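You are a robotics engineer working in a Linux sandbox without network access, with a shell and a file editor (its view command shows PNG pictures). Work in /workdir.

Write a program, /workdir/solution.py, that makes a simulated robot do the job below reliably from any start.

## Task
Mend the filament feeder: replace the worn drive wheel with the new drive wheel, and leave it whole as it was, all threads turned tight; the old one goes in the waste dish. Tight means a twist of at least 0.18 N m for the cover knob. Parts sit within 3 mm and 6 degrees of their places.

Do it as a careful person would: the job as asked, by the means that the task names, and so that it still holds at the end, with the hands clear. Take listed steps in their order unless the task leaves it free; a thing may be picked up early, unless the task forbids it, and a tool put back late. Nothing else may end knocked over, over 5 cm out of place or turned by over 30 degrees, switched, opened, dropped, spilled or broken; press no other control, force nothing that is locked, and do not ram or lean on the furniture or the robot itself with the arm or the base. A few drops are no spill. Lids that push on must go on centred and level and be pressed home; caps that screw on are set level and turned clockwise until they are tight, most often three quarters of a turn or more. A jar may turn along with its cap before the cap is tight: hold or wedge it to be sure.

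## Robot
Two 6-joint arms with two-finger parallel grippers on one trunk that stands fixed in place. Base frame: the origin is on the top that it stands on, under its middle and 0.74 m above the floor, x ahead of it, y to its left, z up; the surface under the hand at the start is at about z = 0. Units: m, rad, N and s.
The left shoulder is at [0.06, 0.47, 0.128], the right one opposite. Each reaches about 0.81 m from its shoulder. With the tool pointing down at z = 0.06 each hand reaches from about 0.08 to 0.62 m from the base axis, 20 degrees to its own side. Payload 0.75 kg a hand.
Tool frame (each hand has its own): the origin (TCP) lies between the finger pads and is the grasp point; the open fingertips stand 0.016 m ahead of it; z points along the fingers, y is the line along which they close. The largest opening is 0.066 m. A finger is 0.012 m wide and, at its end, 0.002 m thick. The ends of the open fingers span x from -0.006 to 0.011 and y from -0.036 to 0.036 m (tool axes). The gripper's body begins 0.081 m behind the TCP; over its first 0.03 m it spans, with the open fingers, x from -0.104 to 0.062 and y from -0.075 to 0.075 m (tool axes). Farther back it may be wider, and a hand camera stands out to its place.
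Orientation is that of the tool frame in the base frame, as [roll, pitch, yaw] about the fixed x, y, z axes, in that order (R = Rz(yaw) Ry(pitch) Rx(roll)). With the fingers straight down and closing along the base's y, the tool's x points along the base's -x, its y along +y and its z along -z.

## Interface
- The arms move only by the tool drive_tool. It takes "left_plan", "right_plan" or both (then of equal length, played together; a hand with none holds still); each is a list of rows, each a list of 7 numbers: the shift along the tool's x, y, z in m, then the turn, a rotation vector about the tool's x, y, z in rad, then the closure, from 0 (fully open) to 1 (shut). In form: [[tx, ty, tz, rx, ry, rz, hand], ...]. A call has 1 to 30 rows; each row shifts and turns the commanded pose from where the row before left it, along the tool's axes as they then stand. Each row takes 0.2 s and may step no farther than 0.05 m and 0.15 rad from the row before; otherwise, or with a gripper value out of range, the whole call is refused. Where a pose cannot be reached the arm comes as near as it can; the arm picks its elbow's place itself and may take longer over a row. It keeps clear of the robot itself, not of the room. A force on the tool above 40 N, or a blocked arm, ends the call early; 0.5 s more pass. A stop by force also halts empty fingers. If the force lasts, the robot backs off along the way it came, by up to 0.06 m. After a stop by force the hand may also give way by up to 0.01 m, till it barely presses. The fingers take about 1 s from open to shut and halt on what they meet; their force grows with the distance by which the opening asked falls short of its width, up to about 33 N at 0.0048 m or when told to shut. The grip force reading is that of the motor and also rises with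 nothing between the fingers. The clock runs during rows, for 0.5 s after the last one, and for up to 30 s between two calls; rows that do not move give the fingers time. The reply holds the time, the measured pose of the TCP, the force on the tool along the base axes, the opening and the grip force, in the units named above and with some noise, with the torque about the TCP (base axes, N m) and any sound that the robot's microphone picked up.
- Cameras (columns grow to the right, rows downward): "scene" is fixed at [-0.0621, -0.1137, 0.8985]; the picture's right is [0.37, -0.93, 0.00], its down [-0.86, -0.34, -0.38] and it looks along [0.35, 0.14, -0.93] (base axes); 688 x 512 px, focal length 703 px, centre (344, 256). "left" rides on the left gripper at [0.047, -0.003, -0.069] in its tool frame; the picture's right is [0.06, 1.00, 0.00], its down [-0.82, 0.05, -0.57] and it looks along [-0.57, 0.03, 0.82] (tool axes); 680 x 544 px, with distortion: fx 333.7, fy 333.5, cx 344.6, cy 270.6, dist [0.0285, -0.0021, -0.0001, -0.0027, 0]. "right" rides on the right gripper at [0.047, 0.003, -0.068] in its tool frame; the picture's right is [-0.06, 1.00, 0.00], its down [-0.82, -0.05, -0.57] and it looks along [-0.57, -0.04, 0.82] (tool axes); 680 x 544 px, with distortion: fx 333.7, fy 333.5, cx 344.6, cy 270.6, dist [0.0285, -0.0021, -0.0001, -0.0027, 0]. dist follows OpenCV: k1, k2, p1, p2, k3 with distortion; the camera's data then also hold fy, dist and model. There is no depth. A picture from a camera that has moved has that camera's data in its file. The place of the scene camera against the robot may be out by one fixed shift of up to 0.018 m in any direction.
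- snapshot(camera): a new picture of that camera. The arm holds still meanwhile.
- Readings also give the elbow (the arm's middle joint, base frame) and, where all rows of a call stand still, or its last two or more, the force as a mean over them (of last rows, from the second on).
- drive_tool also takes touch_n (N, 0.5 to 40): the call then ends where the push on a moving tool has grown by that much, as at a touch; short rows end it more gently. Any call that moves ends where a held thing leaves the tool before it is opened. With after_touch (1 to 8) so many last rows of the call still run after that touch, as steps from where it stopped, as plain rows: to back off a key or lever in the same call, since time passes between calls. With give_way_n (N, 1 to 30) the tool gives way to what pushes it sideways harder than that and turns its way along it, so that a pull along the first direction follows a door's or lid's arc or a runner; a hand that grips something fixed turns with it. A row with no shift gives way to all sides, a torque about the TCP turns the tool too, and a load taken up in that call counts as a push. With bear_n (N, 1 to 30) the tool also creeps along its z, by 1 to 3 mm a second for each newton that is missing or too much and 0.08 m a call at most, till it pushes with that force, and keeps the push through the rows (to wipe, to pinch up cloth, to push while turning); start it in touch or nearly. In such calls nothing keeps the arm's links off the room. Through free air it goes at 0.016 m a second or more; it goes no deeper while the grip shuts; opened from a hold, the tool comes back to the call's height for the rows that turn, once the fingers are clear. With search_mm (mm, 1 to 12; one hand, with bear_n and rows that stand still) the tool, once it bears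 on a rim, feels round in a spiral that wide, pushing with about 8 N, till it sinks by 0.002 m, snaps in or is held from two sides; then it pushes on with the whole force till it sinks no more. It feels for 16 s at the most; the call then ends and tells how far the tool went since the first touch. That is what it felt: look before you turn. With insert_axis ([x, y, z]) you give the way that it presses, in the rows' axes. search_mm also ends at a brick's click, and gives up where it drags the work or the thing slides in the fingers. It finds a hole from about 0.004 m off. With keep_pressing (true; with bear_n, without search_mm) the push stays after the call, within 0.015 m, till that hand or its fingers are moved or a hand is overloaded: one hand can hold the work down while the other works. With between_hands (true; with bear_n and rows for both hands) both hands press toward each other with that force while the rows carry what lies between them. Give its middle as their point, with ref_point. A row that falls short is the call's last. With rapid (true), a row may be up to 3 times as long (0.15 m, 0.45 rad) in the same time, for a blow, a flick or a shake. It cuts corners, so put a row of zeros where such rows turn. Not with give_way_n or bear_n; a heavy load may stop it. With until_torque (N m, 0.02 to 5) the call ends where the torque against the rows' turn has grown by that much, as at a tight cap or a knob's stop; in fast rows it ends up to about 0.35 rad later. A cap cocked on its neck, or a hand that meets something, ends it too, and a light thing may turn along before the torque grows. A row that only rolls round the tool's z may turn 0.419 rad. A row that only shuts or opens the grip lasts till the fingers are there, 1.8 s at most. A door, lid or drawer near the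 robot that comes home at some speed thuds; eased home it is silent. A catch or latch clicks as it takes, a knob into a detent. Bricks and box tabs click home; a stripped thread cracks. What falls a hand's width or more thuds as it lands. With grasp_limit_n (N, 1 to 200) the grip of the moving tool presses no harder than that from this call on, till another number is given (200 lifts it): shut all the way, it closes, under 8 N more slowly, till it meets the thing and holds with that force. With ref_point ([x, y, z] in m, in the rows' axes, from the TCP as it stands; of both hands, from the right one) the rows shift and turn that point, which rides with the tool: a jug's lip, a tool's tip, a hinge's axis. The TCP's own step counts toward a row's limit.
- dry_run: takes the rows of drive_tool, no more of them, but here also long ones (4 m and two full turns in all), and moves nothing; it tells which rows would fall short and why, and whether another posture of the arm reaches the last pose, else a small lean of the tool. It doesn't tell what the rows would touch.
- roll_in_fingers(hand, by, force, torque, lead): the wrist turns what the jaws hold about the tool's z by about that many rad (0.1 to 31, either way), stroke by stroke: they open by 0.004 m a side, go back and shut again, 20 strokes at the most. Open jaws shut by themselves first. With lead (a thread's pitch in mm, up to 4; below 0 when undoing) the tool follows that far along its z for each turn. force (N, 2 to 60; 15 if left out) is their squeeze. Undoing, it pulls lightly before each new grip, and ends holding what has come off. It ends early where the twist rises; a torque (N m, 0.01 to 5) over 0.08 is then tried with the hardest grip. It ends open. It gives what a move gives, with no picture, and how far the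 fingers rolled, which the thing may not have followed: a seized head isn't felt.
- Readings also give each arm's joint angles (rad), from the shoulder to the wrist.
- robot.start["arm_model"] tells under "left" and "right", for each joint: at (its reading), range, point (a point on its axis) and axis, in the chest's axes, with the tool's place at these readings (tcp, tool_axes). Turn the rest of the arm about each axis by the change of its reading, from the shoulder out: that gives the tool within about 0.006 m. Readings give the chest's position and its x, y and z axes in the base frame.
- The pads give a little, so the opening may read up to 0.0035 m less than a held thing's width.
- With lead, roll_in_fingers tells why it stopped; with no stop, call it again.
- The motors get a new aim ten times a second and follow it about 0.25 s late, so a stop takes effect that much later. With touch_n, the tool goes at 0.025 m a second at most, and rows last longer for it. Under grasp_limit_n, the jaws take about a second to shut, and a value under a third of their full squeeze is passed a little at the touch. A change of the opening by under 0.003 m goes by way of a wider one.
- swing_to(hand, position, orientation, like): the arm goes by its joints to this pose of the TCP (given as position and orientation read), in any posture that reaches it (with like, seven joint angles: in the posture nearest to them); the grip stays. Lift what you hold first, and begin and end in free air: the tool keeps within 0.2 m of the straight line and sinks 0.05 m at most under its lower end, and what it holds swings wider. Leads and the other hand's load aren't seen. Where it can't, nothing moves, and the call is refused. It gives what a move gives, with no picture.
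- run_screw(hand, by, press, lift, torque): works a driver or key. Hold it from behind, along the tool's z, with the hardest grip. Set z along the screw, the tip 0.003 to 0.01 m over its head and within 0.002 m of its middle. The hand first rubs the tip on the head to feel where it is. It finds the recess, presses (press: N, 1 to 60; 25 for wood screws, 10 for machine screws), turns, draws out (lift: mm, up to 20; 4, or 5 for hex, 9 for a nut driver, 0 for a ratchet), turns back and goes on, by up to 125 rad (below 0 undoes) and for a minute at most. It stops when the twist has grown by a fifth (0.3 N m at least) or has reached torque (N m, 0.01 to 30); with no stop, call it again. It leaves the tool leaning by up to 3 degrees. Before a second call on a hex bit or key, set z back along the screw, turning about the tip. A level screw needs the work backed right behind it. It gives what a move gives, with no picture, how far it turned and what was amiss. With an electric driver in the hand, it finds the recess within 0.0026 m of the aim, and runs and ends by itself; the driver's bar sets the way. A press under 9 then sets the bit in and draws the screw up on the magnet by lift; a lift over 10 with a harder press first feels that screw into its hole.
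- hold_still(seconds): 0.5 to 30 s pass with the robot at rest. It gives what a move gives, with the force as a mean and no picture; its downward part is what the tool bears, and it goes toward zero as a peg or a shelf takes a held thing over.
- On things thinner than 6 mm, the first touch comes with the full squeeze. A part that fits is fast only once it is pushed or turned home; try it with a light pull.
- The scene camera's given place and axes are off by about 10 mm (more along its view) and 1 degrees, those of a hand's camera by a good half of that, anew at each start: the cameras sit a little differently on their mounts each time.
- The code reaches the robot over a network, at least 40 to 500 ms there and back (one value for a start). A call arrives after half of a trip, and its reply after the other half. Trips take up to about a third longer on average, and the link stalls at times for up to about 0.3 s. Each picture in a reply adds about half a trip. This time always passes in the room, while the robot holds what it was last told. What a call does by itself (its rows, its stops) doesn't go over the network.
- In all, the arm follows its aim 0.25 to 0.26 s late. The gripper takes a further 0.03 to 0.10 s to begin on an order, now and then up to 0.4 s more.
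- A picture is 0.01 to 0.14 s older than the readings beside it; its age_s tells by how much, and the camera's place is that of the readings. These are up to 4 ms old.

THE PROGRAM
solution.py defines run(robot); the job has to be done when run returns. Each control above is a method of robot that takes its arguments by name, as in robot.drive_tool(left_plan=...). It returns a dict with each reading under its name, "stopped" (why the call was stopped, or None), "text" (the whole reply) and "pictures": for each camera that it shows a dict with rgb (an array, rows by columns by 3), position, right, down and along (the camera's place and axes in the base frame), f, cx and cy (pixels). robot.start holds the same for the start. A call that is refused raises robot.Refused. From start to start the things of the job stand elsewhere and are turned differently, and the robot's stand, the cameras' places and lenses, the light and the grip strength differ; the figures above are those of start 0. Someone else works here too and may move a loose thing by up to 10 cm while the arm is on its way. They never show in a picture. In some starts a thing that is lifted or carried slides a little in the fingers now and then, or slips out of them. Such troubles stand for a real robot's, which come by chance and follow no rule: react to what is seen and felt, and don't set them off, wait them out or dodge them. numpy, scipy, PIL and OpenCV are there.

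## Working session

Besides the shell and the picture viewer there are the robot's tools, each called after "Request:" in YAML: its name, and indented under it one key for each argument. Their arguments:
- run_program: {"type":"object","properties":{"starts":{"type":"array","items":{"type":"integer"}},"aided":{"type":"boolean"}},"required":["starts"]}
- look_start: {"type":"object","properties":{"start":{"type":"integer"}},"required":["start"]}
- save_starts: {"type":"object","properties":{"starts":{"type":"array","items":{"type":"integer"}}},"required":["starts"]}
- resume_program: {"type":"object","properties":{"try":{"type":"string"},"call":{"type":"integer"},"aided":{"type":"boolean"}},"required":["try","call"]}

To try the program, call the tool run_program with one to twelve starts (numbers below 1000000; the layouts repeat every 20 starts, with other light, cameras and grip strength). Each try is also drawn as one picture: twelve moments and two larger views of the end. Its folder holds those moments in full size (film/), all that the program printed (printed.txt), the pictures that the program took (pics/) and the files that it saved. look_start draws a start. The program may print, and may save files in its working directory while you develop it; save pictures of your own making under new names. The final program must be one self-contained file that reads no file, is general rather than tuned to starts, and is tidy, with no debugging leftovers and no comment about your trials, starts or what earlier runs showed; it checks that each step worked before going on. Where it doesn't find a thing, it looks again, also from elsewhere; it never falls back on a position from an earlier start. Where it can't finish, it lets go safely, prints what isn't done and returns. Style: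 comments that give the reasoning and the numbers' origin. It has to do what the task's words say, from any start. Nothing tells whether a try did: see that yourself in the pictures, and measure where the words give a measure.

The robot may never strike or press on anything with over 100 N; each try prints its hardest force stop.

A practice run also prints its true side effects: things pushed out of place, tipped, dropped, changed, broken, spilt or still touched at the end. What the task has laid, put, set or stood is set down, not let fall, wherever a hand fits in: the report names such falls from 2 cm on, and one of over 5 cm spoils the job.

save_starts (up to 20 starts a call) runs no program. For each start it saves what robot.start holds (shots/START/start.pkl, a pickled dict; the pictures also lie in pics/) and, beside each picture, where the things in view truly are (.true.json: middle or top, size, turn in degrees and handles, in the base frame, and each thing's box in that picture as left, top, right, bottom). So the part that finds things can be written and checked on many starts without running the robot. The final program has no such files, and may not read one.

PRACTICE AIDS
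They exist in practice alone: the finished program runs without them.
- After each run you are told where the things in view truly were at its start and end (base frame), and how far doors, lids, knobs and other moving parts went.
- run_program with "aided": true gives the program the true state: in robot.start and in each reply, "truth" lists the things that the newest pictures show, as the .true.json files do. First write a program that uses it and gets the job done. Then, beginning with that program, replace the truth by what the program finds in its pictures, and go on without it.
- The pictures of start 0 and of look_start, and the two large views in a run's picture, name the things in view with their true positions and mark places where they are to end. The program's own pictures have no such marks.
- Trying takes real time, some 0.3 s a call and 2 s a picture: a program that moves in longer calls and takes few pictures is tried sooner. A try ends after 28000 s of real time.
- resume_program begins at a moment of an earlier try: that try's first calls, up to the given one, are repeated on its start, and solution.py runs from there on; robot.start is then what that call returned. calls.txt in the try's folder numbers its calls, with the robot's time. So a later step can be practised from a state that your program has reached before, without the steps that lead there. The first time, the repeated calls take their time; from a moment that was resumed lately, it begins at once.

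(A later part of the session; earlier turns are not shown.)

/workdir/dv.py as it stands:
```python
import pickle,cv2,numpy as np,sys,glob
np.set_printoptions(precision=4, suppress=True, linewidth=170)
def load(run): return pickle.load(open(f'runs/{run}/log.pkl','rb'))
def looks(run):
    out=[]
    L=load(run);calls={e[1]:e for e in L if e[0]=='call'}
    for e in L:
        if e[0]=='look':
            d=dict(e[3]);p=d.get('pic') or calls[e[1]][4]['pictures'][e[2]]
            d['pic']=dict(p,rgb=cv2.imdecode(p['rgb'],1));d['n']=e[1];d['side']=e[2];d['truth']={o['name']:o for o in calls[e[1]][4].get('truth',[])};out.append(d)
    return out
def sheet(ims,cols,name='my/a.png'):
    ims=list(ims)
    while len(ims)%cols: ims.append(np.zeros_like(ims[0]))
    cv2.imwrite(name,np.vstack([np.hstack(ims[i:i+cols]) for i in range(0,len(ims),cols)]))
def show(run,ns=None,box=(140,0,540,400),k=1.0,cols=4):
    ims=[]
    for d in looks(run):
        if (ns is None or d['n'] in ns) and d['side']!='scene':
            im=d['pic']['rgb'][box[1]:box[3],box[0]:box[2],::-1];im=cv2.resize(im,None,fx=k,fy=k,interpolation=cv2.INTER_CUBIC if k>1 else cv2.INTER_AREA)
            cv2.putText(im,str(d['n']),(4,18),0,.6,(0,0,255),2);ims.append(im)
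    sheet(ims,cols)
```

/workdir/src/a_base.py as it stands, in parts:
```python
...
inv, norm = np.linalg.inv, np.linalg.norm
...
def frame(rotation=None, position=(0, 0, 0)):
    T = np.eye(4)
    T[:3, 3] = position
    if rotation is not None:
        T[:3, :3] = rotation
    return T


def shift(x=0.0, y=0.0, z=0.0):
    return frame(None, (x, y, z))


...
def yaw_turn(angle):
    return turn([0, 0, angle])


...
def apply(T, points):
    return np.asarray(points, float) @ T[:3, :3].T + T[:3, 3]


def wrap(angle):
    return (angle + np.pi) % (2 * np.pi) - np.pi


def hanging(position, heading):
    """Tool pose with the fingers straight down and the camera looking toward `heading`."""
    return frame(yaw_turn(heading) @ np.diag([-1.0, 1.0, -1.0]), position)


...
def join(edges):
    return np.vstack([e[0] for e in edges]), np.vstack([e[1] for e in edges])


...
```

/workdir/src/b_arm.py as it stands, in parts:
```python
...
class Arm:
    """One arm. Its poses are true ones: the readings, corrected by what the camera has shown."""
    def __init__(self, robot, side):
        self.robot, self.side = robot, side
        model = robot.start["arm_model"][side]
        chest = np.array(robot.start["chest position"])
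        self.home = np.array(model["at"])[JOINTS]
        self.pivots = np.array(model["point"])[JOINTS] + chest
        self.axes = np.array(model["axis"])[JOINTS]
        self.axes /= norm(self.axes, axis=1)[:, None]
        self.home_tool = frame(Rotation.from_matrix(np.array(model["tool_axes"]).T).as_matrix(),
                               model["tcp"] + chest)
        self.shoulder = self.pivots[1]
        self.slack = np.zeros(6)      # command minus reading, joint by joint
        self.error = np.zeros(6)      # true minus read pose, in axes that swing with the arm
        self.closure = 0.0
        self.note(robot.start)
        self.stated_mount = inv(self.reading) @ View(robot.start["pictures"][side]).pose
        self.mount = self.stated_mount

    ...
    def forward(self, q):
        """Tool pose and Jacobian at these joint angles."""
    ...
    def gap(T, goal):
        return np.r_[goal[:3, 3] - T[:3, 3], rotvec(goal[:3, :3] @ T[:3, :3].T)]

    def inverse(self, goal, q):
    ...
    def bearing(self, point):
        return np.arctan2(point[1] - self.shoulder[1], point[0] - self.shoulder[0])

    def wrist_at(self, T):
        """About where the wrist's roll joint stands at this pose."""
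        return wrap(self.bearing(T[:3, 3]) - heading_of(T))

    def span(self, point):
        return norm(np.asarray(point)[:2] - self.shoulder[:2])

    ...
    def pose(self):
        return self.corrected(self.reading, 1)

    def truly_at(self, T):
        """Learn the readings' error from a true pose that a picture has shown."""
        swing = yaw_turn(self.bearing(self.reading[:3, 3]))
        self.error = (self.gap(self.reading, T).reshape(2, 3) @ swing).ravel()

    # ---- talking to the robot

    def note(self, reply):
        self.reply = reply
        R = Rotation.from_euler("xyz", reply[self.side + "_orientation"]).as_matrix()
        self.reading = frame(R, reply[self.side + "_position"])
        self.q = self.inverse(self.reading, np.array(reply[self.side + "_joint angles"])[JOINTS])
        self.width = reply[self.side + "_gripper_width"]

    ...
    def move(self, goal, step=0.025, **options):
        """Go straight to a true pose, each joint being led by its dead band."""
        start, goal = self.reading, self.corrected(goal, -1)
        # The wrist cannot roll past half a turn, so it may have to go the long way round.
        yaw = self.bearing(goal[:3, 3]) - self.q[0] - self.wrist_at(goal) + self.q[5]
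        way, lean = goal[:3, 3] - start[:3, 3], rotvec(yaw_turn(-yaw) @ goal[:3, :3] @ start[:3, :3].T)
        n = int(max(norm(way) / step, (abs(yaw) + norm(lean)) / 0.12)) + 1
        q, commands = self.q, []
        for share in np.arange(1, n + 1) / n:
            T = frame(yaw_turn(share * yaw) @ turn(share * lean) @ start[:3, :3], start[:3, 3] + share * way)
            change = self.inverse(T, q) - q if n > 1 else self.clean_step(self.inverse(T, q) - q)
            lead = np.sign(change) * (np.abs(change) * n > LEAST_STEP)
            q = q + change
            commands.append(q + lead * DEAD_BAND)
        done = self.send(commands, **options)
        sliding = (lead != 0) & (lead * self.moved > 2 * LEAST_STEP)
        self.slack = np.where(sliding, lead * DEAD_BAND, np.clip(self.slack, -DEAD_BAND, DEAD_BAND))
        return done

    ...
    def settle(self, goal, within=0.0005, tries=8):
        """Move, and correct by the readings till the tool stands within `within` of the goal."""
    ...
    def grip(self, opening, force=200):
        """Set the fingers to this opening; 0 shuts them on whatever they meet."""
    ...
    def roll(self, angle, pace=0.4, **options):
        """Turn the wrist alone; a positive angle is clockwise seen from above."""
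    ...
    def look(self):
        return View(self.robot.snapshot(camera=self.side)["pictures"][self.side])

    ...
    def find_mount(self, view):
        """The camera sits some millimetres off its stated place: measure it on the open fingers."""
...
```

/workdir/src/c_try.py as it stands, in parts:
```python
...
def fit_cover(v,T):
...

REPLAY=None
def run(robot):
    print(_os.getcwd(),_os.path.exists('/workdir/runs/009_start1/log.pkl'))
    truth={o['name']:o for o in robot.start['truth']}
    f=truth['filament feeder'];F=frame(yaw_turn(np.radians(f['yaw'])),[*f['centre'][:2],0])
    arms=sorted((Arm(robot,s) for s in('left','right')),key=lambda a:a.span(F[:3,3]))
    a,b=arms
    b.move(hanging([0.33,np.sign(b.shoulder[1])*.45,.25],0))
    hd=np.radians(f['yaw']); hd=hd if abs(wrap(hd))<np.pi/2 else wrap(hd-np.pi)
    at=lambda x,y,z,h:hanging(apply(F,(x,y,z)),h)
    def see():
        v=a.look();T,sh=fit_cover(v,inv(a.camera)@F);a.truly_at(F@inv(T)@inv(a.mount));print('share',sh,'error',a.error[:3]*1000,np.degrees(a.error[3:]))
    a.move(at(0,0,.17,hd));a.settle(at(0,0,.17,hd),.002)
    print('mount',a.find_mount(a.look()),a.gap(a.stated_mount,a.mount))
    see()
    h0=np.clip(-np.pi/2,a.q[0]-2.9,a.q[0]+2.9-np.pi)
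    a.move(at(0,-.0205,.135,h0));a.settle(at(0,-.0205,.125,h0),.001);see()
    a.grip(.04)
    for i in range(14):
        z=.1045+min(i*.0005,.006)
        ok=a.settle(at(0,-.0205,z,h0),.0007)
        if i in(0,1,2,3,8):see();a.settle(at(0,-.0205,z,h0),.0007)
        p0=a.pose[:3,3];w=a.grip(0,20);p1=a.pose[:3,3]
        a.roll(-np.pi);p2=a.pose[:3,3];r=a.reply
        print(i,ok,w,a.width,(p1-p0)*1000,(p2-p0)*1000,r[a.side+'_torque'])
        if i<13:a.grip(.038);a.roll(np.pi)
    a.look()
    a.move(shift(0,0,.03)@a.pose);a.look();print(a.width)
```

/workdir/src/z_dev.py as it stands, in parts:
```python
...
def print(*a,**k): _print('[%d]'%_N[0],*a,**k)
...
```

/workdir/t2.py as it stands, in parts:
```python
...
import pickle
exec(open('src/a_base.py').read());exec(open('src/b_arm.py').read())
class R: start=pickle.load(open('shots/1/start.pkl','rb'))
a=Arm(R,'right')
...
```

```bash
cd /workdir; sed -n 1,70p runs/010_start0/calls.txt | tr '\n' ';'; cat > t1.py <<'E'
from dv import *
L=load(sys.argv[1])
for e in L:
    if e[0]=='call' and int(sys.argv[2])<=e[1]<=int(sys.argv[3]) and e[2]=='drive_tool':
        r=e[4];side='right' if 'right_plan' in e[3] else 'left'
        rows=np.array(e[3].get(side+'_plan',[[0]*7]))
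        print(e[1],r['time_s'],side[0],len(rows),np.round(rows[:,:6].sum(0)*1000,1),round(rows[-1,6],2),'->',r[side+'_position'],r[side+'_joint angles'][-1],r[side+'_gripper_width'],r[side+'_grasp_force'],r[side+'_force'],r[side+'_torque'],r['stopped'])
E
python3 t1.py 010_start0 10 55
```

```text
1 3.8 s drive_tool;2 6.8 s drive_tool;3 13.6 s drive_tool;4 14.9 s drive_tool;5 21.8 s drive_tool;6 23.0 s drive_tool;7 29.8 s drive_tool;8 31.0 s drive_tool;9 31.3 s snapshot;10 32.3 s snapshot;11 37.8 s drive_tool;12 44.6 s drive_tool;13 50.1 s drive_tool;14 50.3 s snapshot;15 52.4 s drive_tool;16 59.2 s drive_tool;17 64.7 s drive_tool;18 71.5 s drive_tool;19 77.0 s drive_tool;20 83.8 s drive_tool;21 89.3 s drive_tool;22 96.1 s drive_tool;23 101.5 s drive_tool;24 108.3 s drive_tool;25 113.7 s drive_tool;26 120.6 s drive_tool;27 126.1 s drive_tool;28 133.0 s drive_tool;29 138.4 s drive_tool;30 145.2 s drive_tool;31 150.7 s drive_tool;32 151.0 s snapshot;33 158.1 s drive_tool;34 163.5 s drive_tool;35 170.4 s drive_tool;36 175.8 s drive_tool;37 182.7 s drive_tool;38 188.1 s drive_tool;39 195.0 s drive_tool;40 200.4 s drive_tool;41 207.4 s drive_tool;42 212.8 s drive_tool;43 219.7 s drive_tool;44 225.1 s drive_tool;45 232.0 s drive_tool;46 237.4 s drive_tool;47 244.2 s drive_tool;48 249.6 s drive_tool;49 251.6 s drive_tool;50 254.3 s drive_tool;51 255.9 s drive_tool;52 258.5 s drive_tool;53 265.4 s drive_tool;54 270.8 s drive_tool;55 271.1 s snapshot;56 278.1 s drive_tool;57 283.6 s drive_tool;58 290.4 s drive_tool;59 295.7 s drive_tool;60 302.5 s drive_tool;61 307.7 s drive_tool;62 314.6 s drive_tool;63 319.8 s drive_tool;64 321.6 s drive_tool;65 324.2 s drive_tool;66 325.8 s drive_tool;67 328.4 s drive_tool;68 328.7 s snapshot;69 335.7 s drive_tool;70 340.7 s drive_tool;11 37.8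 l 22 [ -11.3  -10.3   58.3  -36.2  -51.3 2463.6] 0.0 -> [0.2163, 0.0416, 0.1293] -0.307 0.066 0.0 [0.0, -2.8, 2.7] [0.23, 0.05, 0.01] None
12 44.6 l 30 [  0.3   0.1  -4.6 -10.  -21.3  -3.5] 0.0 -> [0.2167, 0.0424, 0.1264] -0.309 0.066 0.0 [0.9, -4.5, 1.0] [0.18, 0.08, 0.0] None
13 50.1 l 23 [ 0.4 -0.3 11.6  8.3 14.8  2.5] 0.0 -> [0.2166, 0.0427, 0.1221] -0.312 0.066 0.0 [-0.2, 0.7, 2.3] [0.0, 0.05, 0.03] None
15 52.4 l 3 [0. 0. 0. 0. 0. 0.] 0.39 -> [0.2167, 0.0429, 0.1217] -0.312 0.04 0.0 [-1.4, 2.0, 1.4] [-0.08, 0.02, 0.02] None
16 59.2 l 30 [ 0.9 -0.8 11.5 -2.6  7.6  0.3] 0.39 -> [0.2178, 0.0436, 0.1112] -0.314 0.04 0.1 [1.5, -3.0, 3.6] [0.22, 0.12, -0.02] None
17 64.7 l 23 [ 1.2  1.4  8.2 -5.   1.1 -3. ] 0.39 -> [0.2177, 0.0433, 0.1025] -0.307 0.04 0.1 [0.1, -2.7, 3.6] [0.24, 0.03, 0.04] None
18 71.5 l 30 [  1.9  -0.2  -8.6   0.3 -12.4   4.1] 0.39 -> [0.2162, 0.0444, 0.1024] -0.309 0.04 0.1 [0.5, -2.6, -0.3] [-0.17, -0.06, 0.07] None
19 77.0 l 23 [ -0.5  -0.   -8.6  -9.1 -18.5   0.3] 0.39 -> [0.2167, 0.0451, 0.103] -0.309 0.04 0.0 [1.6, -2.1, -4.3] [-0.23, -0.05, -0.02] None
20 83.8 l 30 [ 0.2  0.   9.   4.4 15.6 -1.7] 0.39 -> [0.2155, 0.044, 0.1034] -0.305 0.04 0.0 [0.2, -2.4, 0.3] [0.09, 0.06, 0.01] None
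21 89.3 l 23 [-1.8  0.8 -1.5  1.3 -8.9  1.1] 0.39 -> [0.2159, 0.0435, 0.103] -0.305 0.04 0.0 [1.5, -6.3, 0.6] [0.21, 0.09, 0.03] None
22 96.1 l 30 [ 0.4  2.2 -2.  -1.9  1.3  0.2] 0.39 -> [0.2166, 0.0435, 0.1056] -0.311 0.04 0.1 [-2.4, 2.9, -2.0] [-0.1, 0.02, 0.02] None
23 101.5 l 23 [ 2.7  0.1  3.7  0.7  7.5 -2.7] 0.39 -> [0.2182, 0.0433, 0.1053] -0.309 0.04 0.1 [2.5, -6.5, 3.1] [0.21, 0.11, 0.01] None
24 108.3 l 30 [ 2.6 -1.6  9.4 16.6 21.8 -3.3] 0.39 -> [0.2165, 0.0441, 0.1015] -0.309 0.04 0.1 [0.6, -1.2, 3.1] [-0.01, -0.01, 0.01] None
25 113.7 l 23 [ -1.3  -0.8  -7.4 -12.1 -18.2   2.7] 0.39 -> [0.2162, 0.0445, 0.1005] -0.309 0.0399 0.0 [2.2, -4.1, 2.9] [0.12, 0.17, -0.04] None
26 120.6 l 30 [  0.6   3.2  -8.   -5.8 -16.2  -6.5] 0.39 -> [0.2169, 0.0436, 0.101] -0.309 0.04 0.1 [4.0, -11.7, 0.6] [0.22, 0.09, 0.03] None
27 126.1 l 23 [-1.5  0.8  4.4  6.7  9.5  1.4] 0.39 -> [0.2171, 0.0439, 0.1015] -0.309 0.04 0.0 [-0.4, -0.6, 0.7] [0.21, 0.09, 0.04] None
28 133.0 l 30 [ 0.8  1.2 -0.8  0.   3.3 -2.3] 0.39 -> [0.2172, 0.0441, 0.1024] -0.309 0.04 0.1 [-3.1, 9.9, -3.4] [-0.25, -0.04, 0.0] None
29 138.4 l 23 [ 2.  -2.4 -5.6 -5.2 -7.   1.8] 0.39 -> [0.2164, 0.0446, 0.1022] -0.304 0.04 0.1 [2.3, -6.6, -0.9] [0.04, 0.08, -0.03] None
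30 145.2 l 30 [ 1.   2.   8.6  8.7 14.  -4.8] 0.39 -> [0.2171, 0.0452, 0.1018] -0.304 0.04 0.0 [0.3, 0.8, 1.2] [0.06, 0.01, 0.02] None
31 150.7 l 23 [-2.   1.5 -3.5 -0.3 -6.2  0.3] 0.39 -> [0.2167, 0.0444, 0.102] -0.307 0.04 0.0 [-1.9, 1.9, -0.9] [0.04, -0.04, -0.02] None
33 158.1 l 30 [2.4 0.1 3.5 0.9 4.8 3.5] 0.39 -> [0.2173, 0.0453, 0.1014] -0.309 0.04 0.1 [1.9, -4.9, 1.5] [0.1, 0.07, 0.0] None
34 163.5 l 23 [-0.3  0.8 -1.8  0.9 -1.   2.3] 0.39 -> [0.2172, 0.0457, 0.1011] -0.314 0.04 0.0 [-1.1, 5.1, -2.1] [-0.26, -0.04, 0.02] None
35 170.4 l 30 [  0.6   0.3  -6.4  -8.1 -14.6   0. ] 0.39 -> [0.2165, 0.0449, 0.1014] -0.311 0.04 0.0 [2.5, -6.7, 0.0] [0.06, -0.09, 0.02] None
36 175.8 l 23 [-1.8  0.8  4.7  6.1  8.9  0.4] 0.39 -> [0.2169, 0.0449, 0.1018] -0.312 0.04 0.1 [-2.9, 7.5, -2.1] [-0.24, -0.05, 0.02] None
37 182.7 l 30 [ 0.8  0.4  1.8  0.3 -0.7 -0.6] 0.39 -> [0.2174, 0.0454, 0.1007] -0.312 0.04 0.1 [1.0, -3.3, 2.5] [0.24, 0.11, 0.02] None
38 188.1 l 23 [ 0.1  0.4  6.7  8.2 17.7 -0.3] 0.39 -> [0.2178, 0.0462, 0.1005] -0.319 0.04 0.5 [-3.0, 8.9, 4.2] [-0.12, 0.1, -0.05] None
39 195.0 l 30 [  0.8  -1.6 -13.7 -18.7 -24.7  -0.7] 0.39 -> [0.2173, 0.0465, 0.1005] -0.312 0.0399 0.0 [5.7, -13.2, 2.4] [0.19, 0.17, 0.04] None
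40 200.4 l 23 [-2.7  2.3  4.5  6.3  0.3 -2.1] 0.39 -> [0.2174, 0.0459, 0.1016] -0.312 0.04 0.0 [-2.7, 7.5, -2.3] [-0.04, -0.02, 0.02] None
41 207.4 l 30 [ 1.  -0.2  5.7  9.8 18.3  0.7] 0.39 -> [0.2168, 0.046, 0.1003] -0.318 0.0402 0.5 [-4.1, 8.3, 2.0] [-0.18, -0.01, -0.05] None
42 212.8 l 23 [-0.9 -1.1 -0.3 -3.6  3.9  4. ] 0.39 -> [0.2169, 0.0458, 0.1002] -0.318 0.04 0.3 [-1.3, 6.1, 3.8] [-0.16, 0.07, -0.03] None
43 219.7 l 30 [ -0.4   2.4 -16.7 -14.6 -38.2  -5. ] 0.39 -> [0.2169, 0.0443, 0.1018] -0.314 0.04 0.1 [2.1, -8.9, -0.2] [0.12, 0.1, 0.04] None
44 225.1 l 23 [-0.4 -0.   6.1  9.  14.   1.1] 0.39 -> [0.2171, 0.044, 0.1027] -0.316 0.04 0.0 [1.5, -4.3, 0.2] [-0.07, -0.01, 0.02] None
45 232.0 l 30 [ 1.2  0.9  6.9  7.2 19.2 -2.1] 0.39 -> [0.2167, 0.0462, 0.1004] -0.319 0.04 0.0 [-3.6, 10.4, -1.8] [-0.25, -0.05, 0.02] None
46 237.4 l 23 [ 1.4 -2.2 -5.  -7.6 -8.2  1.9] 0.39 -> [0.2162, 0.0467, 0.1006] -0.318 0.04 0.1 [1.5, -6.2, 1.8] [0.18, 0.14, 0.03] None
47 244.2 l 30 [  0.1   2.8  -7.9 -13.8 -16.5  -2.6] 0.39 -> [0.2157, 0.0471, 0.1009] -0.309 0.04 0.1 [1.1, -5.1, -1.2] [0.0, 0.03, 0.03] None
48 249.6 l 23 [-3.1  0.7  4.5  8.8  1.   0.8] 0.39 -> [0.216, 0.0448, 0.102] -0.312 0.04 0.1 [0.8, -3.3, 0.7] [0.06, 0.06, 0.02] None
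49 251.6 l 3 [0. 0. 0. 0. 0. 0.] 1.0 -> [0.218, 0.0455, 0.1019] -0.314 0.0256 19.3 [3.4, -3.4, 1.1] [0.16, 0.21, 0.0] None
50 254.3 l 9 [    0.      0.      0.      0.      0.  -3141.6] 1.0 -> [0.2187, 0.0433, 0.1034] 2.817 0.0254 18.6 [0.0, 2.4, 0.0] [-0.29, -0.15, -0.1] None
51 255.9 l 3 [0. 0. 0. 0. 0. 0.] 0.42 -> [0.2186, 0.044, 0.1034] 2.827 0.0384 0.0 [0.5, 1.5, -2.1] [-0.23, -0.07, 0.01] None
52 258.5 l 9 [   0.     0.     0.     0.     0.  3141.6] 0.42 -> [0.2174, 0.0451, 0.1034] -0.311 0.0384 0.0 [-2.1, 5.0, -1.4] [-0.03, -0.03, 0.01] None
53 265.4 l 30 [ 0.4  1.2  4.8  5.4 16.2  5.7] 0.42 -> [0.2177, 0.0451, 0.1033] -0.321 0.0384 0.1 [-0.7, 2.7, 0.3] [0.03, 0.07, 0.04] None
54 270.8 l 23 [ -0.3  -0.7  -6.7  -9.  -14.3   1.8] 0.42 -> [0.2176, 0.0453, 0.1031] -0.319 0.0384 0.1 [2.7, -3.1, 0.4] [0.24, 0.14, -0.03] None
```

```bash
cd /workdir; python3 - <<'E'
import pickle
print(pickle.load(open('shots/1/start.pkl','rb'))['arm_model']['left'])
s=open('src/b_arm.py').read()
s=s.replace("yaw = self.bearing(goal[:3, 3]) - self.q[0] - self.wrist_at(goal) + self.q[5]","yaw = self.bearing(goal[:3, 3]) - self.wrist_at(goal) - self.sense * (self.q[0] - self.q[5])")
s=s.replace("        self.shoulder = self.pivots[1]\n","        self.shoulder = self.pivots[1]\n        self.sense = np.sign(self.axes[0, 2])   # the two arms count their upright joints opposite ways\n")
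old=s[s.index("    def truly_at(self, T):"):s.index("    # ---- talking to the robot")]
new='''    def level_by(self, T):
        """Learn the readings' error in height and lean from a thing that stands on the table.

        T is the pose of the thing's foot in the camera's frame. Returns its pose in the base frame.
        """
        up = (self.reading @ self.mount @ T)[:3, 2]
        self.error[3:] = np.cross(up, [0, 0, 1]) @ yaw_turn(self.bearing(self.reading[:3, 3]))
        self.error[2] -= (self.camera @ T)[2, 3]
        return self.camera @ T

'''
s=s.replace(old,new)
open('src/b_arm.py','w').write(s)
s=open('/workdir/src/c_try.py').read()
s=s[:s.index('REPLAY=None')]
s+='''REPLAY=None
def run(robot):
    truth={o['name']:o for o in robot.start['truth']}
    f=truth['filament feeder'];F=frame(yaw_turn(np.radians(f['yaw'])),[*f['centre'][:2],0])
    arms=sorted((Arm(robot,s) for s in('left','right')),key=lambda a:a.span(F[:3,3]))
    a,b=arms
    b.move(hanging([0.33,np.sign(b.shoulder[1])*.45,.25],0))
    hd=np.radians(f['yaw']); hd=hd if abs(wrap(hd-a.bearing(F[:3,3])))<np.pi/2 else wrap(hd-np.pi)
    at=lambda x,y,z,h:hanging(apply(F,(x,y,z)),h)
    def see():
        nonlocal F
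        v=a.look();T,sh=fit_cover(v,inv(a.camera)@F);F=a.level_by(T);print('share %.2f'%sh,'error',a.error[2]*1000,np.degrees(a.error[3:5]),'F',F[:2,3]*1000,np.degrees(np.arctan2(F[1,0],F[0,0])))
    a.move(at(0,0,.17,hd));a.settle(at(0,0,.17,hd),.002)
    print('mount',a.find_mount(a.look()),a.gap(a.stated_mount,a.mount))
    see()
    br=a.bearing(F[:3,3]);h0=np.clip(-np.pi/2,br-2.85,br+2.85-np.pi)
    a.move(at(0,-.0205,.135,h0));a.settle(at(0,-.0205,.125,h0),.001);see()
    a.roll(-np.pi/2);see();a.roll(-np.pi/2);see();a.roll(np.pi);see()
    a.grip(.038)
    for i in range(13):
        z=.1055+min(i*.0005,.005)
        if i in(0,1,4,8):
            a.settle(at(0,-.0205,z,h0),.001,3);see()
            if i==0:a.settle(at(0,-.0205,z,h0),.0007,4)
        p0=a.pose[:3,3];w=a.grip(0,20);p1=a.pose[:3,3]
        a.roll(-np.pi);p2=a.pose[:3,3];r=a.reply
        print(i,w,a.width,(p0-apply(F,(0,-.0205,z)))*1000,(p1-p0)*1000,(p2-p0)*1000,r[a.side+'_torque'])
        if i<12:a.grip(.038);a.roll(np.pi)
    a.look()
    a.move(shift(0,0,.025)@a.pose);see();print(a.width)
    zk=a.pose[2,3]
    spot=np.array([.30,.03*a.sense*-1,0]) if 0 else np.array(SPOTS[0])
    a.move(hanging([*spot,.14],0));a.move(hanging([*spot,.04],0));a.look()
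    a.move(hanging([*spot,.025],0));a.move(hanging([*spot,.012],0),step=.003);print(a.pose[:3,3]);a.look()
    a.grip(.066);a.look();a.move(hanging([*spot,.06],0));a.look();a.move(hanging([*spot,.15],0))
    hd=np.arctan2(F[1,0],F[0,0]); hd=hd if abs(wrap(hd-a.bearing(F[:3,3])))<np.pi/2 else wrap(hd-np.pi)
    a.move(at(0,-.001,.14,hd));a.settle(at(0,-.001,.12,hd),.001,3);see()
    a.settle(at(0,-.001,.093,hd),.001,4);see();print('cover',a.grip(0,20));a.look()
    for k in range(3):
        a.move(shift(0,0,.01)@a.pose,step=.004);a.look();print(a.pose[:3,3],a.width)
    a.move(shift(0,0,.02)@a.pose);a.look()
    spot=np.array(SPOTS[1])
    a.move(hanging([*spot,.14],0));a.move(hanging([*spot,.04],0));a.look()
    a.move(hanging([*spot,.025],0));a.move(hanging([*spot,.013],0),step=.003);print(a.pose[:3,3]);a.look()
    a.grip(.066);a.move(hanging([*spot,.06],0));a.look();a.move(hanging([*spot,.15],0))
    for h in (hd,hd+np.pi/2*np.sign(-hd),hd+np.pi*np.sign(-hd)):
        a.move(at(0,0,.15,h));a.look();a.move(at(0,0,.12,h));a.look()
SPOTS=[(.35,.0),(.17,-.13)]
'''
open('/workdir/src/c_try.py','w').write(s)
E
cat > mock.py <<'E'
"""Kinematic stand-in for the robot: dead bands, joint limits, row limits; no contacts, no pictures."""
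import pickle,numpy as np
class Mock:
    class Refused(Exception): pass
    def __init__(s,start,ns):
        import json,glob
        s.ns=ns;s.start=pickle.load(open(f'/workdir/shots/{start}/start.pkl','rb'))
        s.start['truth']=json.load(open(glob.glob(f'/workdir/shots/{start}/pics/*scene*.true.json')[0]))['things']
        s.k={side:ns['Arm'](s,side) for side in('left','right')}
        s.q={k:a.q.copy() for k,a in s.k.items()};s.c={k:a.q.copy() for k,a in s.k.items()}
        s.T={k:a.reading.copy() for k,a in s.k.items()};s.w={k:.066 for k in s.k};s.t=0;s.n=0;s.trace=[]
        s.rng=np.random.default_rng(start)
    def reply(s):
        R=s.ns['Rotation'];o=dict(stopped=None,text='',time_s=s.t)
        for k,a in s.k.items():
            T=a.forward(s.q[k])[0];o[k+'_position']=T[:3,3].round(4).tolist();o[k+'_orientation']=R.from_matrix(T[:3,:3]).as_euler('xyz').round(3).tolist()
            o[k+'_joint angles']=np.insert(s.q[k],2,0).tolist();o[k+'_gripper_width']=s.w[k];o[k+'_torque']=[0,0,0];o[k+'_force']=[0,0,0];o[k+'_grasp_force']=0
        return o
    def drive_tool(s,left_plan=None,right_plan=None,**kw):
        s.n+=1;n=0
        for k,rows in(('left',left_plan),('right',right_plan)):
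            if rows is None: continue
            a=s.k[k];assert 1<=len(rows)<=30;n=len(rows)
            lim=np.array(s.start['arm_model'][k]['range'])[s.ns['JOINTS']]
            for r in rows:
                r=np.array(r,float);assert np.linalg.norm(r[:3])<=.05 and 0<=r[6]<=1
                assert np.linalg.norm(r[3:6])<=(.419 if not r[:5].any() else .15),r
                s.T[k]=s.T[k]@s.ns['twist'](r[:6]);s.c[k]=a.inverse(s.T[k],s.c[k])
                if np.any(s.c[k]<lim[:,0]) or np.any(s.c[k]>lim[:,1]): print('MOCK: joint limit',s.n,k,s.c[k])
                band=s.ns['DEAD_BAND']*(1+.1*s.rng.normal(size=6))
                s.q[k]=np.clip(s.q[k],s.c[k]-band,s.c[k]+band);s.w[k]=.066*(1-r[6]);s.trace.append((s.n,k,a.forward(s.q[k])[0],s.w[k],s.q[k].copy()))
        s.t+=.2*n+.8
        return s.reply()
    def snapshot(s,camera):
        s.n+=1;return dict(pictures={camera:s.start['pictures'][camera]},text='')
E
cat > tm.py <<'E'
import sys,mock,numpy as np
np.set_printoptions(precision=4,suppress=True,linewidth=160)
ns={};exec(''.join(open('src/'+f).read() for f in('a_base.py','b_arm.py','c_try.py')),ns)
ns['fit_cover']=lambda v,T:(T,1)
m=mock.Mock(int(sys.argv[1]),ns);ns['run'](m);print('calls',m.n,'time',m.t)
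E
python3 tm.py 0
```

```text
{'at': [0.89745, 0.25831, 0.0, 1.22103, 0.0007, 1.67517, 0.895], 'range': [[-3.05433, 3.05433], [-1.81514, 1.22173], [0.0, 0.0], [0.03491, 3.10669], [-3.05433, 3.05433], [-1.8326, 2.19911], [-3.05433, 3.05433]], 'point': [[0.06, 0.47, -0.048], [0.06, 0.47, 0.0], [0.06, 0.47, 0.0], [0.1437, 0.3651, 0.2749], [0.2679, 0.2094, 0.2931], [0.33, 0.1315, 0.3023], [0.3291, 0.1325, 0.1975]], 'axis': [[0.0, 0.0, -1.0], [0.7818, 0.6236, 0.0], [0.0, 0.0, 0.0], [0.7818, 0.6236, 0.0], [-0.621, 0.7785, -0.0913], [0.7818, 0.6235, -0.0007], [0.0087, -0.0097, 0.9999]], 'slides': [False, False, False, False, False, False, False], 'tcp': [0.3283, 0.1334, 0.1025], 'tool_axes': [[-1.0, 0.0017, 0.0079], [0.0017, 1.0, 0.0097], [-0.0079, 0.0097, -0.9999]]}
mount True [ 0.0027  0.0019  0.001  -0.0013  0.0002  0.0022]
share 1.00 error 2.7755575615628914e-14 [0. 0.] F [204.  61.] 53.0
share 1.00 error 2.7755575615628914e-14 [0. 0.] F [204.  61.] 53.00000000000001
share 1.00 error 2.7755575615628914e-14 [0. 0.] F [204.  61.] 53.00000000000001
share 1.00 error -2.7755575615628914e-14 [ 0. -0.] F [204.  61.] 53.00000000000001
share 1.00 error -8.326672684688674e-14 [0. 0.] F [204.  61.] 53.00000000000001
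share 1.00 error -8.326672684688674e-14 [ 0. -0.] F [204.  61.] 53.00000000000001
0 0.0 0.0 [ 0.028   0.1372 -0.3   ] [0. 0. 0.] [ 0.   0.  -0.5] [0, 0, 0]
share 1.00 error -5.551115123125783e-14 [-0. -0.] F [204.  61.] 53.00000000000001
1 0.0 0.0 [ 0.028   0.0372 -1.3   ] [0. 0. 0.] [0.  0.1 0. ] [0, 0, 0]
2 0.0 0.0 [ 0.028   0.1372 -2.5   ] [0. 0. 0.] [ 0.   0.  -0.1] [0, 0, 0]
3 0.0 0.0 [ 0.028   0.1372 -3.1   ] [0. 0. 0.] [0. 0. 0.] [0, 0, 0]
share 1.00 error -8.326672684688674e-14 [0. 0.] F [204.  61.] 53.00000000000001
4 0.0 0.0 [ 0.128  -0.0628 -1.4   ] [ 0.   0.  -0.8] [-0.1  0.1 -1.7] [0, 0, 0]
5 0.0 0.0 [ 0.028   0.0372 -3.6   ] [0. 0. 0.] [0. 0. 0.] [0, 0, 0]
6 0.0 0.0 [ 0.028   0.0372 -4.1   ] [0. 0. 0.] [0. 0. 0.] [0, 0, 0]
7 0.0 0.0 [ 0.028   0.0372 -4.6   ] [0. 0. 0.] [0. 0. 0.] [0, 0, 0]
share 1.00 error -1.1102230246251565e-13 [0. 0.] F [204.  61.] 53.0
8 0.0 0.0 [ 0.128  -0.0628  1.1   ] [ 0.  -0.1  0.1] [0.  0.  0.3] [0, 0, 0]
9 0.0 0.0 [ 0.228  -0.4628  1.5   ] [0. 0. 0.] [0.  0.1 0.2] [0, 0, 0]
10 0.0 0.0 [ 0.228  -0.4628  1.2   ] [0. 0. 0.] [0.  0.1 0. ] [0, 0, 0]
11 0.0 0.0 [ 0.228  -0.4628  1.2   ] [0.  0.1 0. ] [0.  0.1 0. ] [0, 0, 0]
12 0.0 0.0 [ 0.228  -0.3628  1.2   ] [0. 0. 0.] [0. 0. 0.] [0, 0, 0]
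share 1.00 error -1.1102230246251565e-13 [ 0. -0.] F [204.  61.] 53.0
0.0
[0.3499 0.0001 0.0117]
share 1.00 error -8.326672684688674e-14 [ 0. -0.] F [204.  61.] 53.0
share 1.00 error -8.326672684688674e-14 [0. 0.] F [204.  61.] 52.99999999999999
cover 0.0
[0.205  0.0601 0.1051] 0.0
[0.2051 0.0599 0.1149] 0.0
[0.2051 0.0597 0.125 ] 0.0Traceback (most recent call last):
  File "/workdir/tm.py", line 5, in <module>
    m=mock.Mock(int(sys.argv[1]),ns);ns['run'](m);print('calls',m.n,'time',m.t)
                                     ~~~~~~~~~^^^
  File "<string>", line 459, in run
  File "<string>", line 328, in move
  File "<string>", line 257, in inverse
Trouble: a place is beyond the left arm's reach
```

```bash
cd /workdir; sed -i 's/^SPOTS=.*/SPOTS=[(.35,.02),(.10,.19)]/' src/c_try.py; python3 tm.py 0 | tail -4; cat src/a_base.py src/b_arm.py src/c_try.py src/z_dev.py > solution.py
```

```text
[0.2048 0.0601 0.1141] 0.0
[0.2048 0.0599 0.1243] 0.0
[0.1001 0.1901 0.0127]
calls 123 time 185.00000000000009
```

Request:
run_program:
  starts: [0]
  aided: true

```text
start 0: the program ran to its end; ended at 237 s after 136 calls; force stops 0; side effects: none; picture: runs/011_start0/film.png
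truly, at the start (base frame, m): filament feeder middle [0.204, 0.061, 0.05], turned 53.0 degrees; new drive wheel middle [0.347, 0.132, 0.008], turned 132.0 degrees; feeder cover middle [0.205, 0.06, 0.082], turned 53.0 degrees; cover knob middle [0.22, 0.048, 0.092], turned 53.0 degrees; worn drive wheel middle [0.204, 0.061, 0.068], turned 53.0 degrees; waste top [0.293, -0.105, 0.004], turned 18.0 degrees; waste dish middle [0.293, -0.105, 0.011], turned 18.0 degrees; spares dish middle [0.24, 0.253, 0.007], turned 99.0 degrees
truly, at the end (base frame, m): filament feeder middle [0.209, 0.062, 0.05], turned 58.0 degrees; new drive wheel middle [0.347, 0.132, 0.008], turned 132.0 degrees; feeder cover middle [0.107, 0.194, 0.004], turned 179.0 degrees; cover knob middle [0.35, 0.017, 0.007], turned 142.0 degrees; worn drive wheel middle [0.209, 0.062, 0.068], turned 58.0 degrees; waste top [0.293, -0.105, 0.004], turned 18.0 degrees; waste dish middle [0.293, -0.105, 0.011], turned 18.0 degrees; spares dish middle [0.24, 0.253, 0.007], turned 99.0 degrees; green wiping cloth middle [0.294, -0.732, 0.023], its own corners [[0.333, -0.837, 0.002], [0.329, -0.749, 0.001], [0.229, -0.653, 0.001], [0.322, -0.778, 0.024]], 18% lying open
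4.59118070017179
[11] share 0.79 error 2.11975472737419 [-0.535   0.5948] F [200.1174  55.2676] 54.530309738920245
[13] share 0.86 error 2.216840823534627 [-1.1463  1.4176] F [201.1346  53.8285] 54.32150805462343
[15] share 0.80 error 2.1874973568472567 [-1.3139  0.476 ] F [201.3656  56.7554] 54.6187915934187
[18] share 0.68 error 1.8674393923244492 [-1.9892  1.6072] F [201.1835  57.2273] 54.47065798892968
[24] 0 0.0259 0.0254 [ 0.8347 -0.4148  0.6671] [-0.9 -0.1  0.3] [-1.5 -1.7  1.6] [0.1, 0.14, -0.03]
[29] share 0.68 error 1.8925747079038269 [-1.7744  1.276 ] F [201.6714  57.5451] 55.5671014365051
[31] 1 0.0254 0.0254 [-0.9786 -0.3538 -0.4076] [ 1.6 -0.4  0.1] [ 1.3 -2.3  0.9] [-0.15, -0.11, -0.09]
[35] 2 0.0254 0.0254 [ 1.4214 -1.9538  0.2924] [-0.2 -0.1  0.1] [-0.4  0.5  0.4] [0.13, -0.2, -0.06]
[39] 3 0.0254 0.0254 [ 1.4214 -1.8538  0.4924] [-0.3  0.1  0. ] [-0.4  0.2  0.2] [0.07, -0.14, -0.09]
[43] share 0.69 error 1.9786273134597965 [-1.9917  1.5145] F [202.341   57.7414] 56.03112156139869
[45] 4 0.0254 0.0254 [-0.641  -0.7876  0.5784] [1.1 0.2 0.3] [ 1.  -1.9  1.2] [-0.09, -0.23, -0.02]
[49] 5 0.0254 0.0254 [-0.741  -1.3876  1.4784] [1.9 1.  0. ] [ 1.8 -1.6  0.7] [0.27, -0.07, -0.01]
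[53] 6 0.0254 0.0254 [ 0.259  -1.9876  1.1784] [1.1 1.3 0.2] [ 0.4 -0.3  1. ] [0.19, 0.13, -0.05]
[57] 7 0.0254 0.0254 [ 0.159  -2.1876  1.5784] [1.2 0.1 0.1] [1.2 1.1 0.3] [0.37, 0.04, -0.01]
[62] share 0.70 error 1.991643856613795 [-1.9337  1.545 ] F [203.1921  57.8028] 56.91577084767594
[64] 8 0.0254 0.0254 [-1.067   0.1871  0.1914] [ 1.4  0.9 -0.2] [ 0.9 -3.   1.9] [-0.24, -0.04, -0.04]
[68] 9 0.0254 0.0254 [-1.367   1.1871  0.9914] [3.6 1.3 0.1] [ 2.4 -3.4  1.4] [-0.22, -0.09, -0.05]
[72] 10 0.0254 0.0254 [-1.267   1.2871  0.6914] [4.2 1.5 0.1] [ 2.3 -3.   1.6] [-0.33, -0.07, -0.05]
[76] 11 0.0254 0.0254 [-1.367   1.3871  0.4914] [4.3 1.4 0. ] [ 2.5 -2.8  1.4] [0.15, -0.03, -0.04]
[80] 12 0.0255 0.0254 [-1.267   1.7871 -0.0086] [4.2 1.6 0. ] [ 2.4 -2.9  1.4] [-0.42, -0.1, -0.05]
[83] share 0.41 error 11.18679820464008 [15.0567  0.8471] F [217.7286  55.0781] 59.954665892151006
[83] 0.0254
[88] [0.3488 0.0177 0.0274]
[99] share 1.00 error 3.1382995568187964 [-1.6291  0.0118] F [207.3515  59.3344] 59.86198608776361
[104] share 0.97 error 2.063419528458094 [-1.4315  0.7205] F [207.2312  59.0178] 59.73888831894332
[105] cover 0.0516
[108] [0.2096 0.0587 0.1001] 0.0515
[110] [0.2095 0.0593 0.1114] 0.0515
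[112] [0.2097 0.0589 0.1206] 0.0515
[119] [0.1014 0.1898 0.0172]
```

```bash
cd /workdir; head -12 runs/011_start0/printed.txt; python3 -c "
from dv import *
ns=[d['n'] for d in looks('011_start0')];print(ns)
show('011_start0',[n for n in ns if 80<n<124],box=(90,0,590,450),k=.7,cols=5)
import shutil;shutil.copy('my/a.png','my/b.png')
show('011_start0',[n for n in ns if n>=124],box=(90,0,590,450),k=1.2,cols=3)
"
```

```text
[4] mount True [ 0.0026  0.0019  0.0011 -0.0011  0.      0.0019]
[5] share 0.88 error 3.003718393119109 [-1.3625  0.2666] F [202.666   56.4077] 54.671842185789735
[9] share 0.78 error 2.1169475796162516 [-1.203   0.6705] F [201.5526  56.9829] 54.59118070017179
[11] share 0.79 error 2.11975472737419 [-0.535   0.5948] F [200.1174  55.2676] 54.530309738920245
[13] share 0.86 error 2.216840823534627 [-1.1463  1.4176] F [201.1346  53.8285] 54.32150805462343
[15] share 0.80 error 2.1874973568472567 [-1.3139  0.476 ] F [201.3656  56.7554] 54.6187915934187
[18] share 0.68 error 1.8674393923244492 [-1.9892  1.6072] F [201.1835  57.2273] 54.47065798892968
[24] 0 0.0259 0.0254 [ 0.8347 -0.4148  0.6671] [-0.9 -0.1  0.3] [-1.5 -1.7  1.6] [0.1, 0.14, -0.03]
[29] share 0.68 error 1.8925747079038269 [-1.7744  1.276 ] F [201.6714  57.5451] 55.5671014365051
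[31] 1 0.0254 0.0254 [-0.9786 -0.3538 -0.4076] [ 1.6 -0.4  0.1] [ 1.3 -2.3  0.9] [-0.15, -0.11, -0.09]
[35] 2 0.0254 0.0254 [ 1.4214 -1.9538  0.2924] [-0.2 -0.1  0.1] [-0.4  0.5  0.4] [0.13, -0.2, -0.06]
[39] 3 0.0254 0.0254 [ 1.4214 -1.8538  0.4924] [-0.3  0.1  0. ] [-0.4  0.2  0.2] [0.07, -0.14, -0.09]
[4, 5, 9, 11, 13, 15, 18, 29, 43, 62, 81, 83, 86, 89, 91, 93, 99, 104, 106, 108, 110, 112, 114, 117, 120, 123, 126, 128, 130, 132, 134, 136]
```

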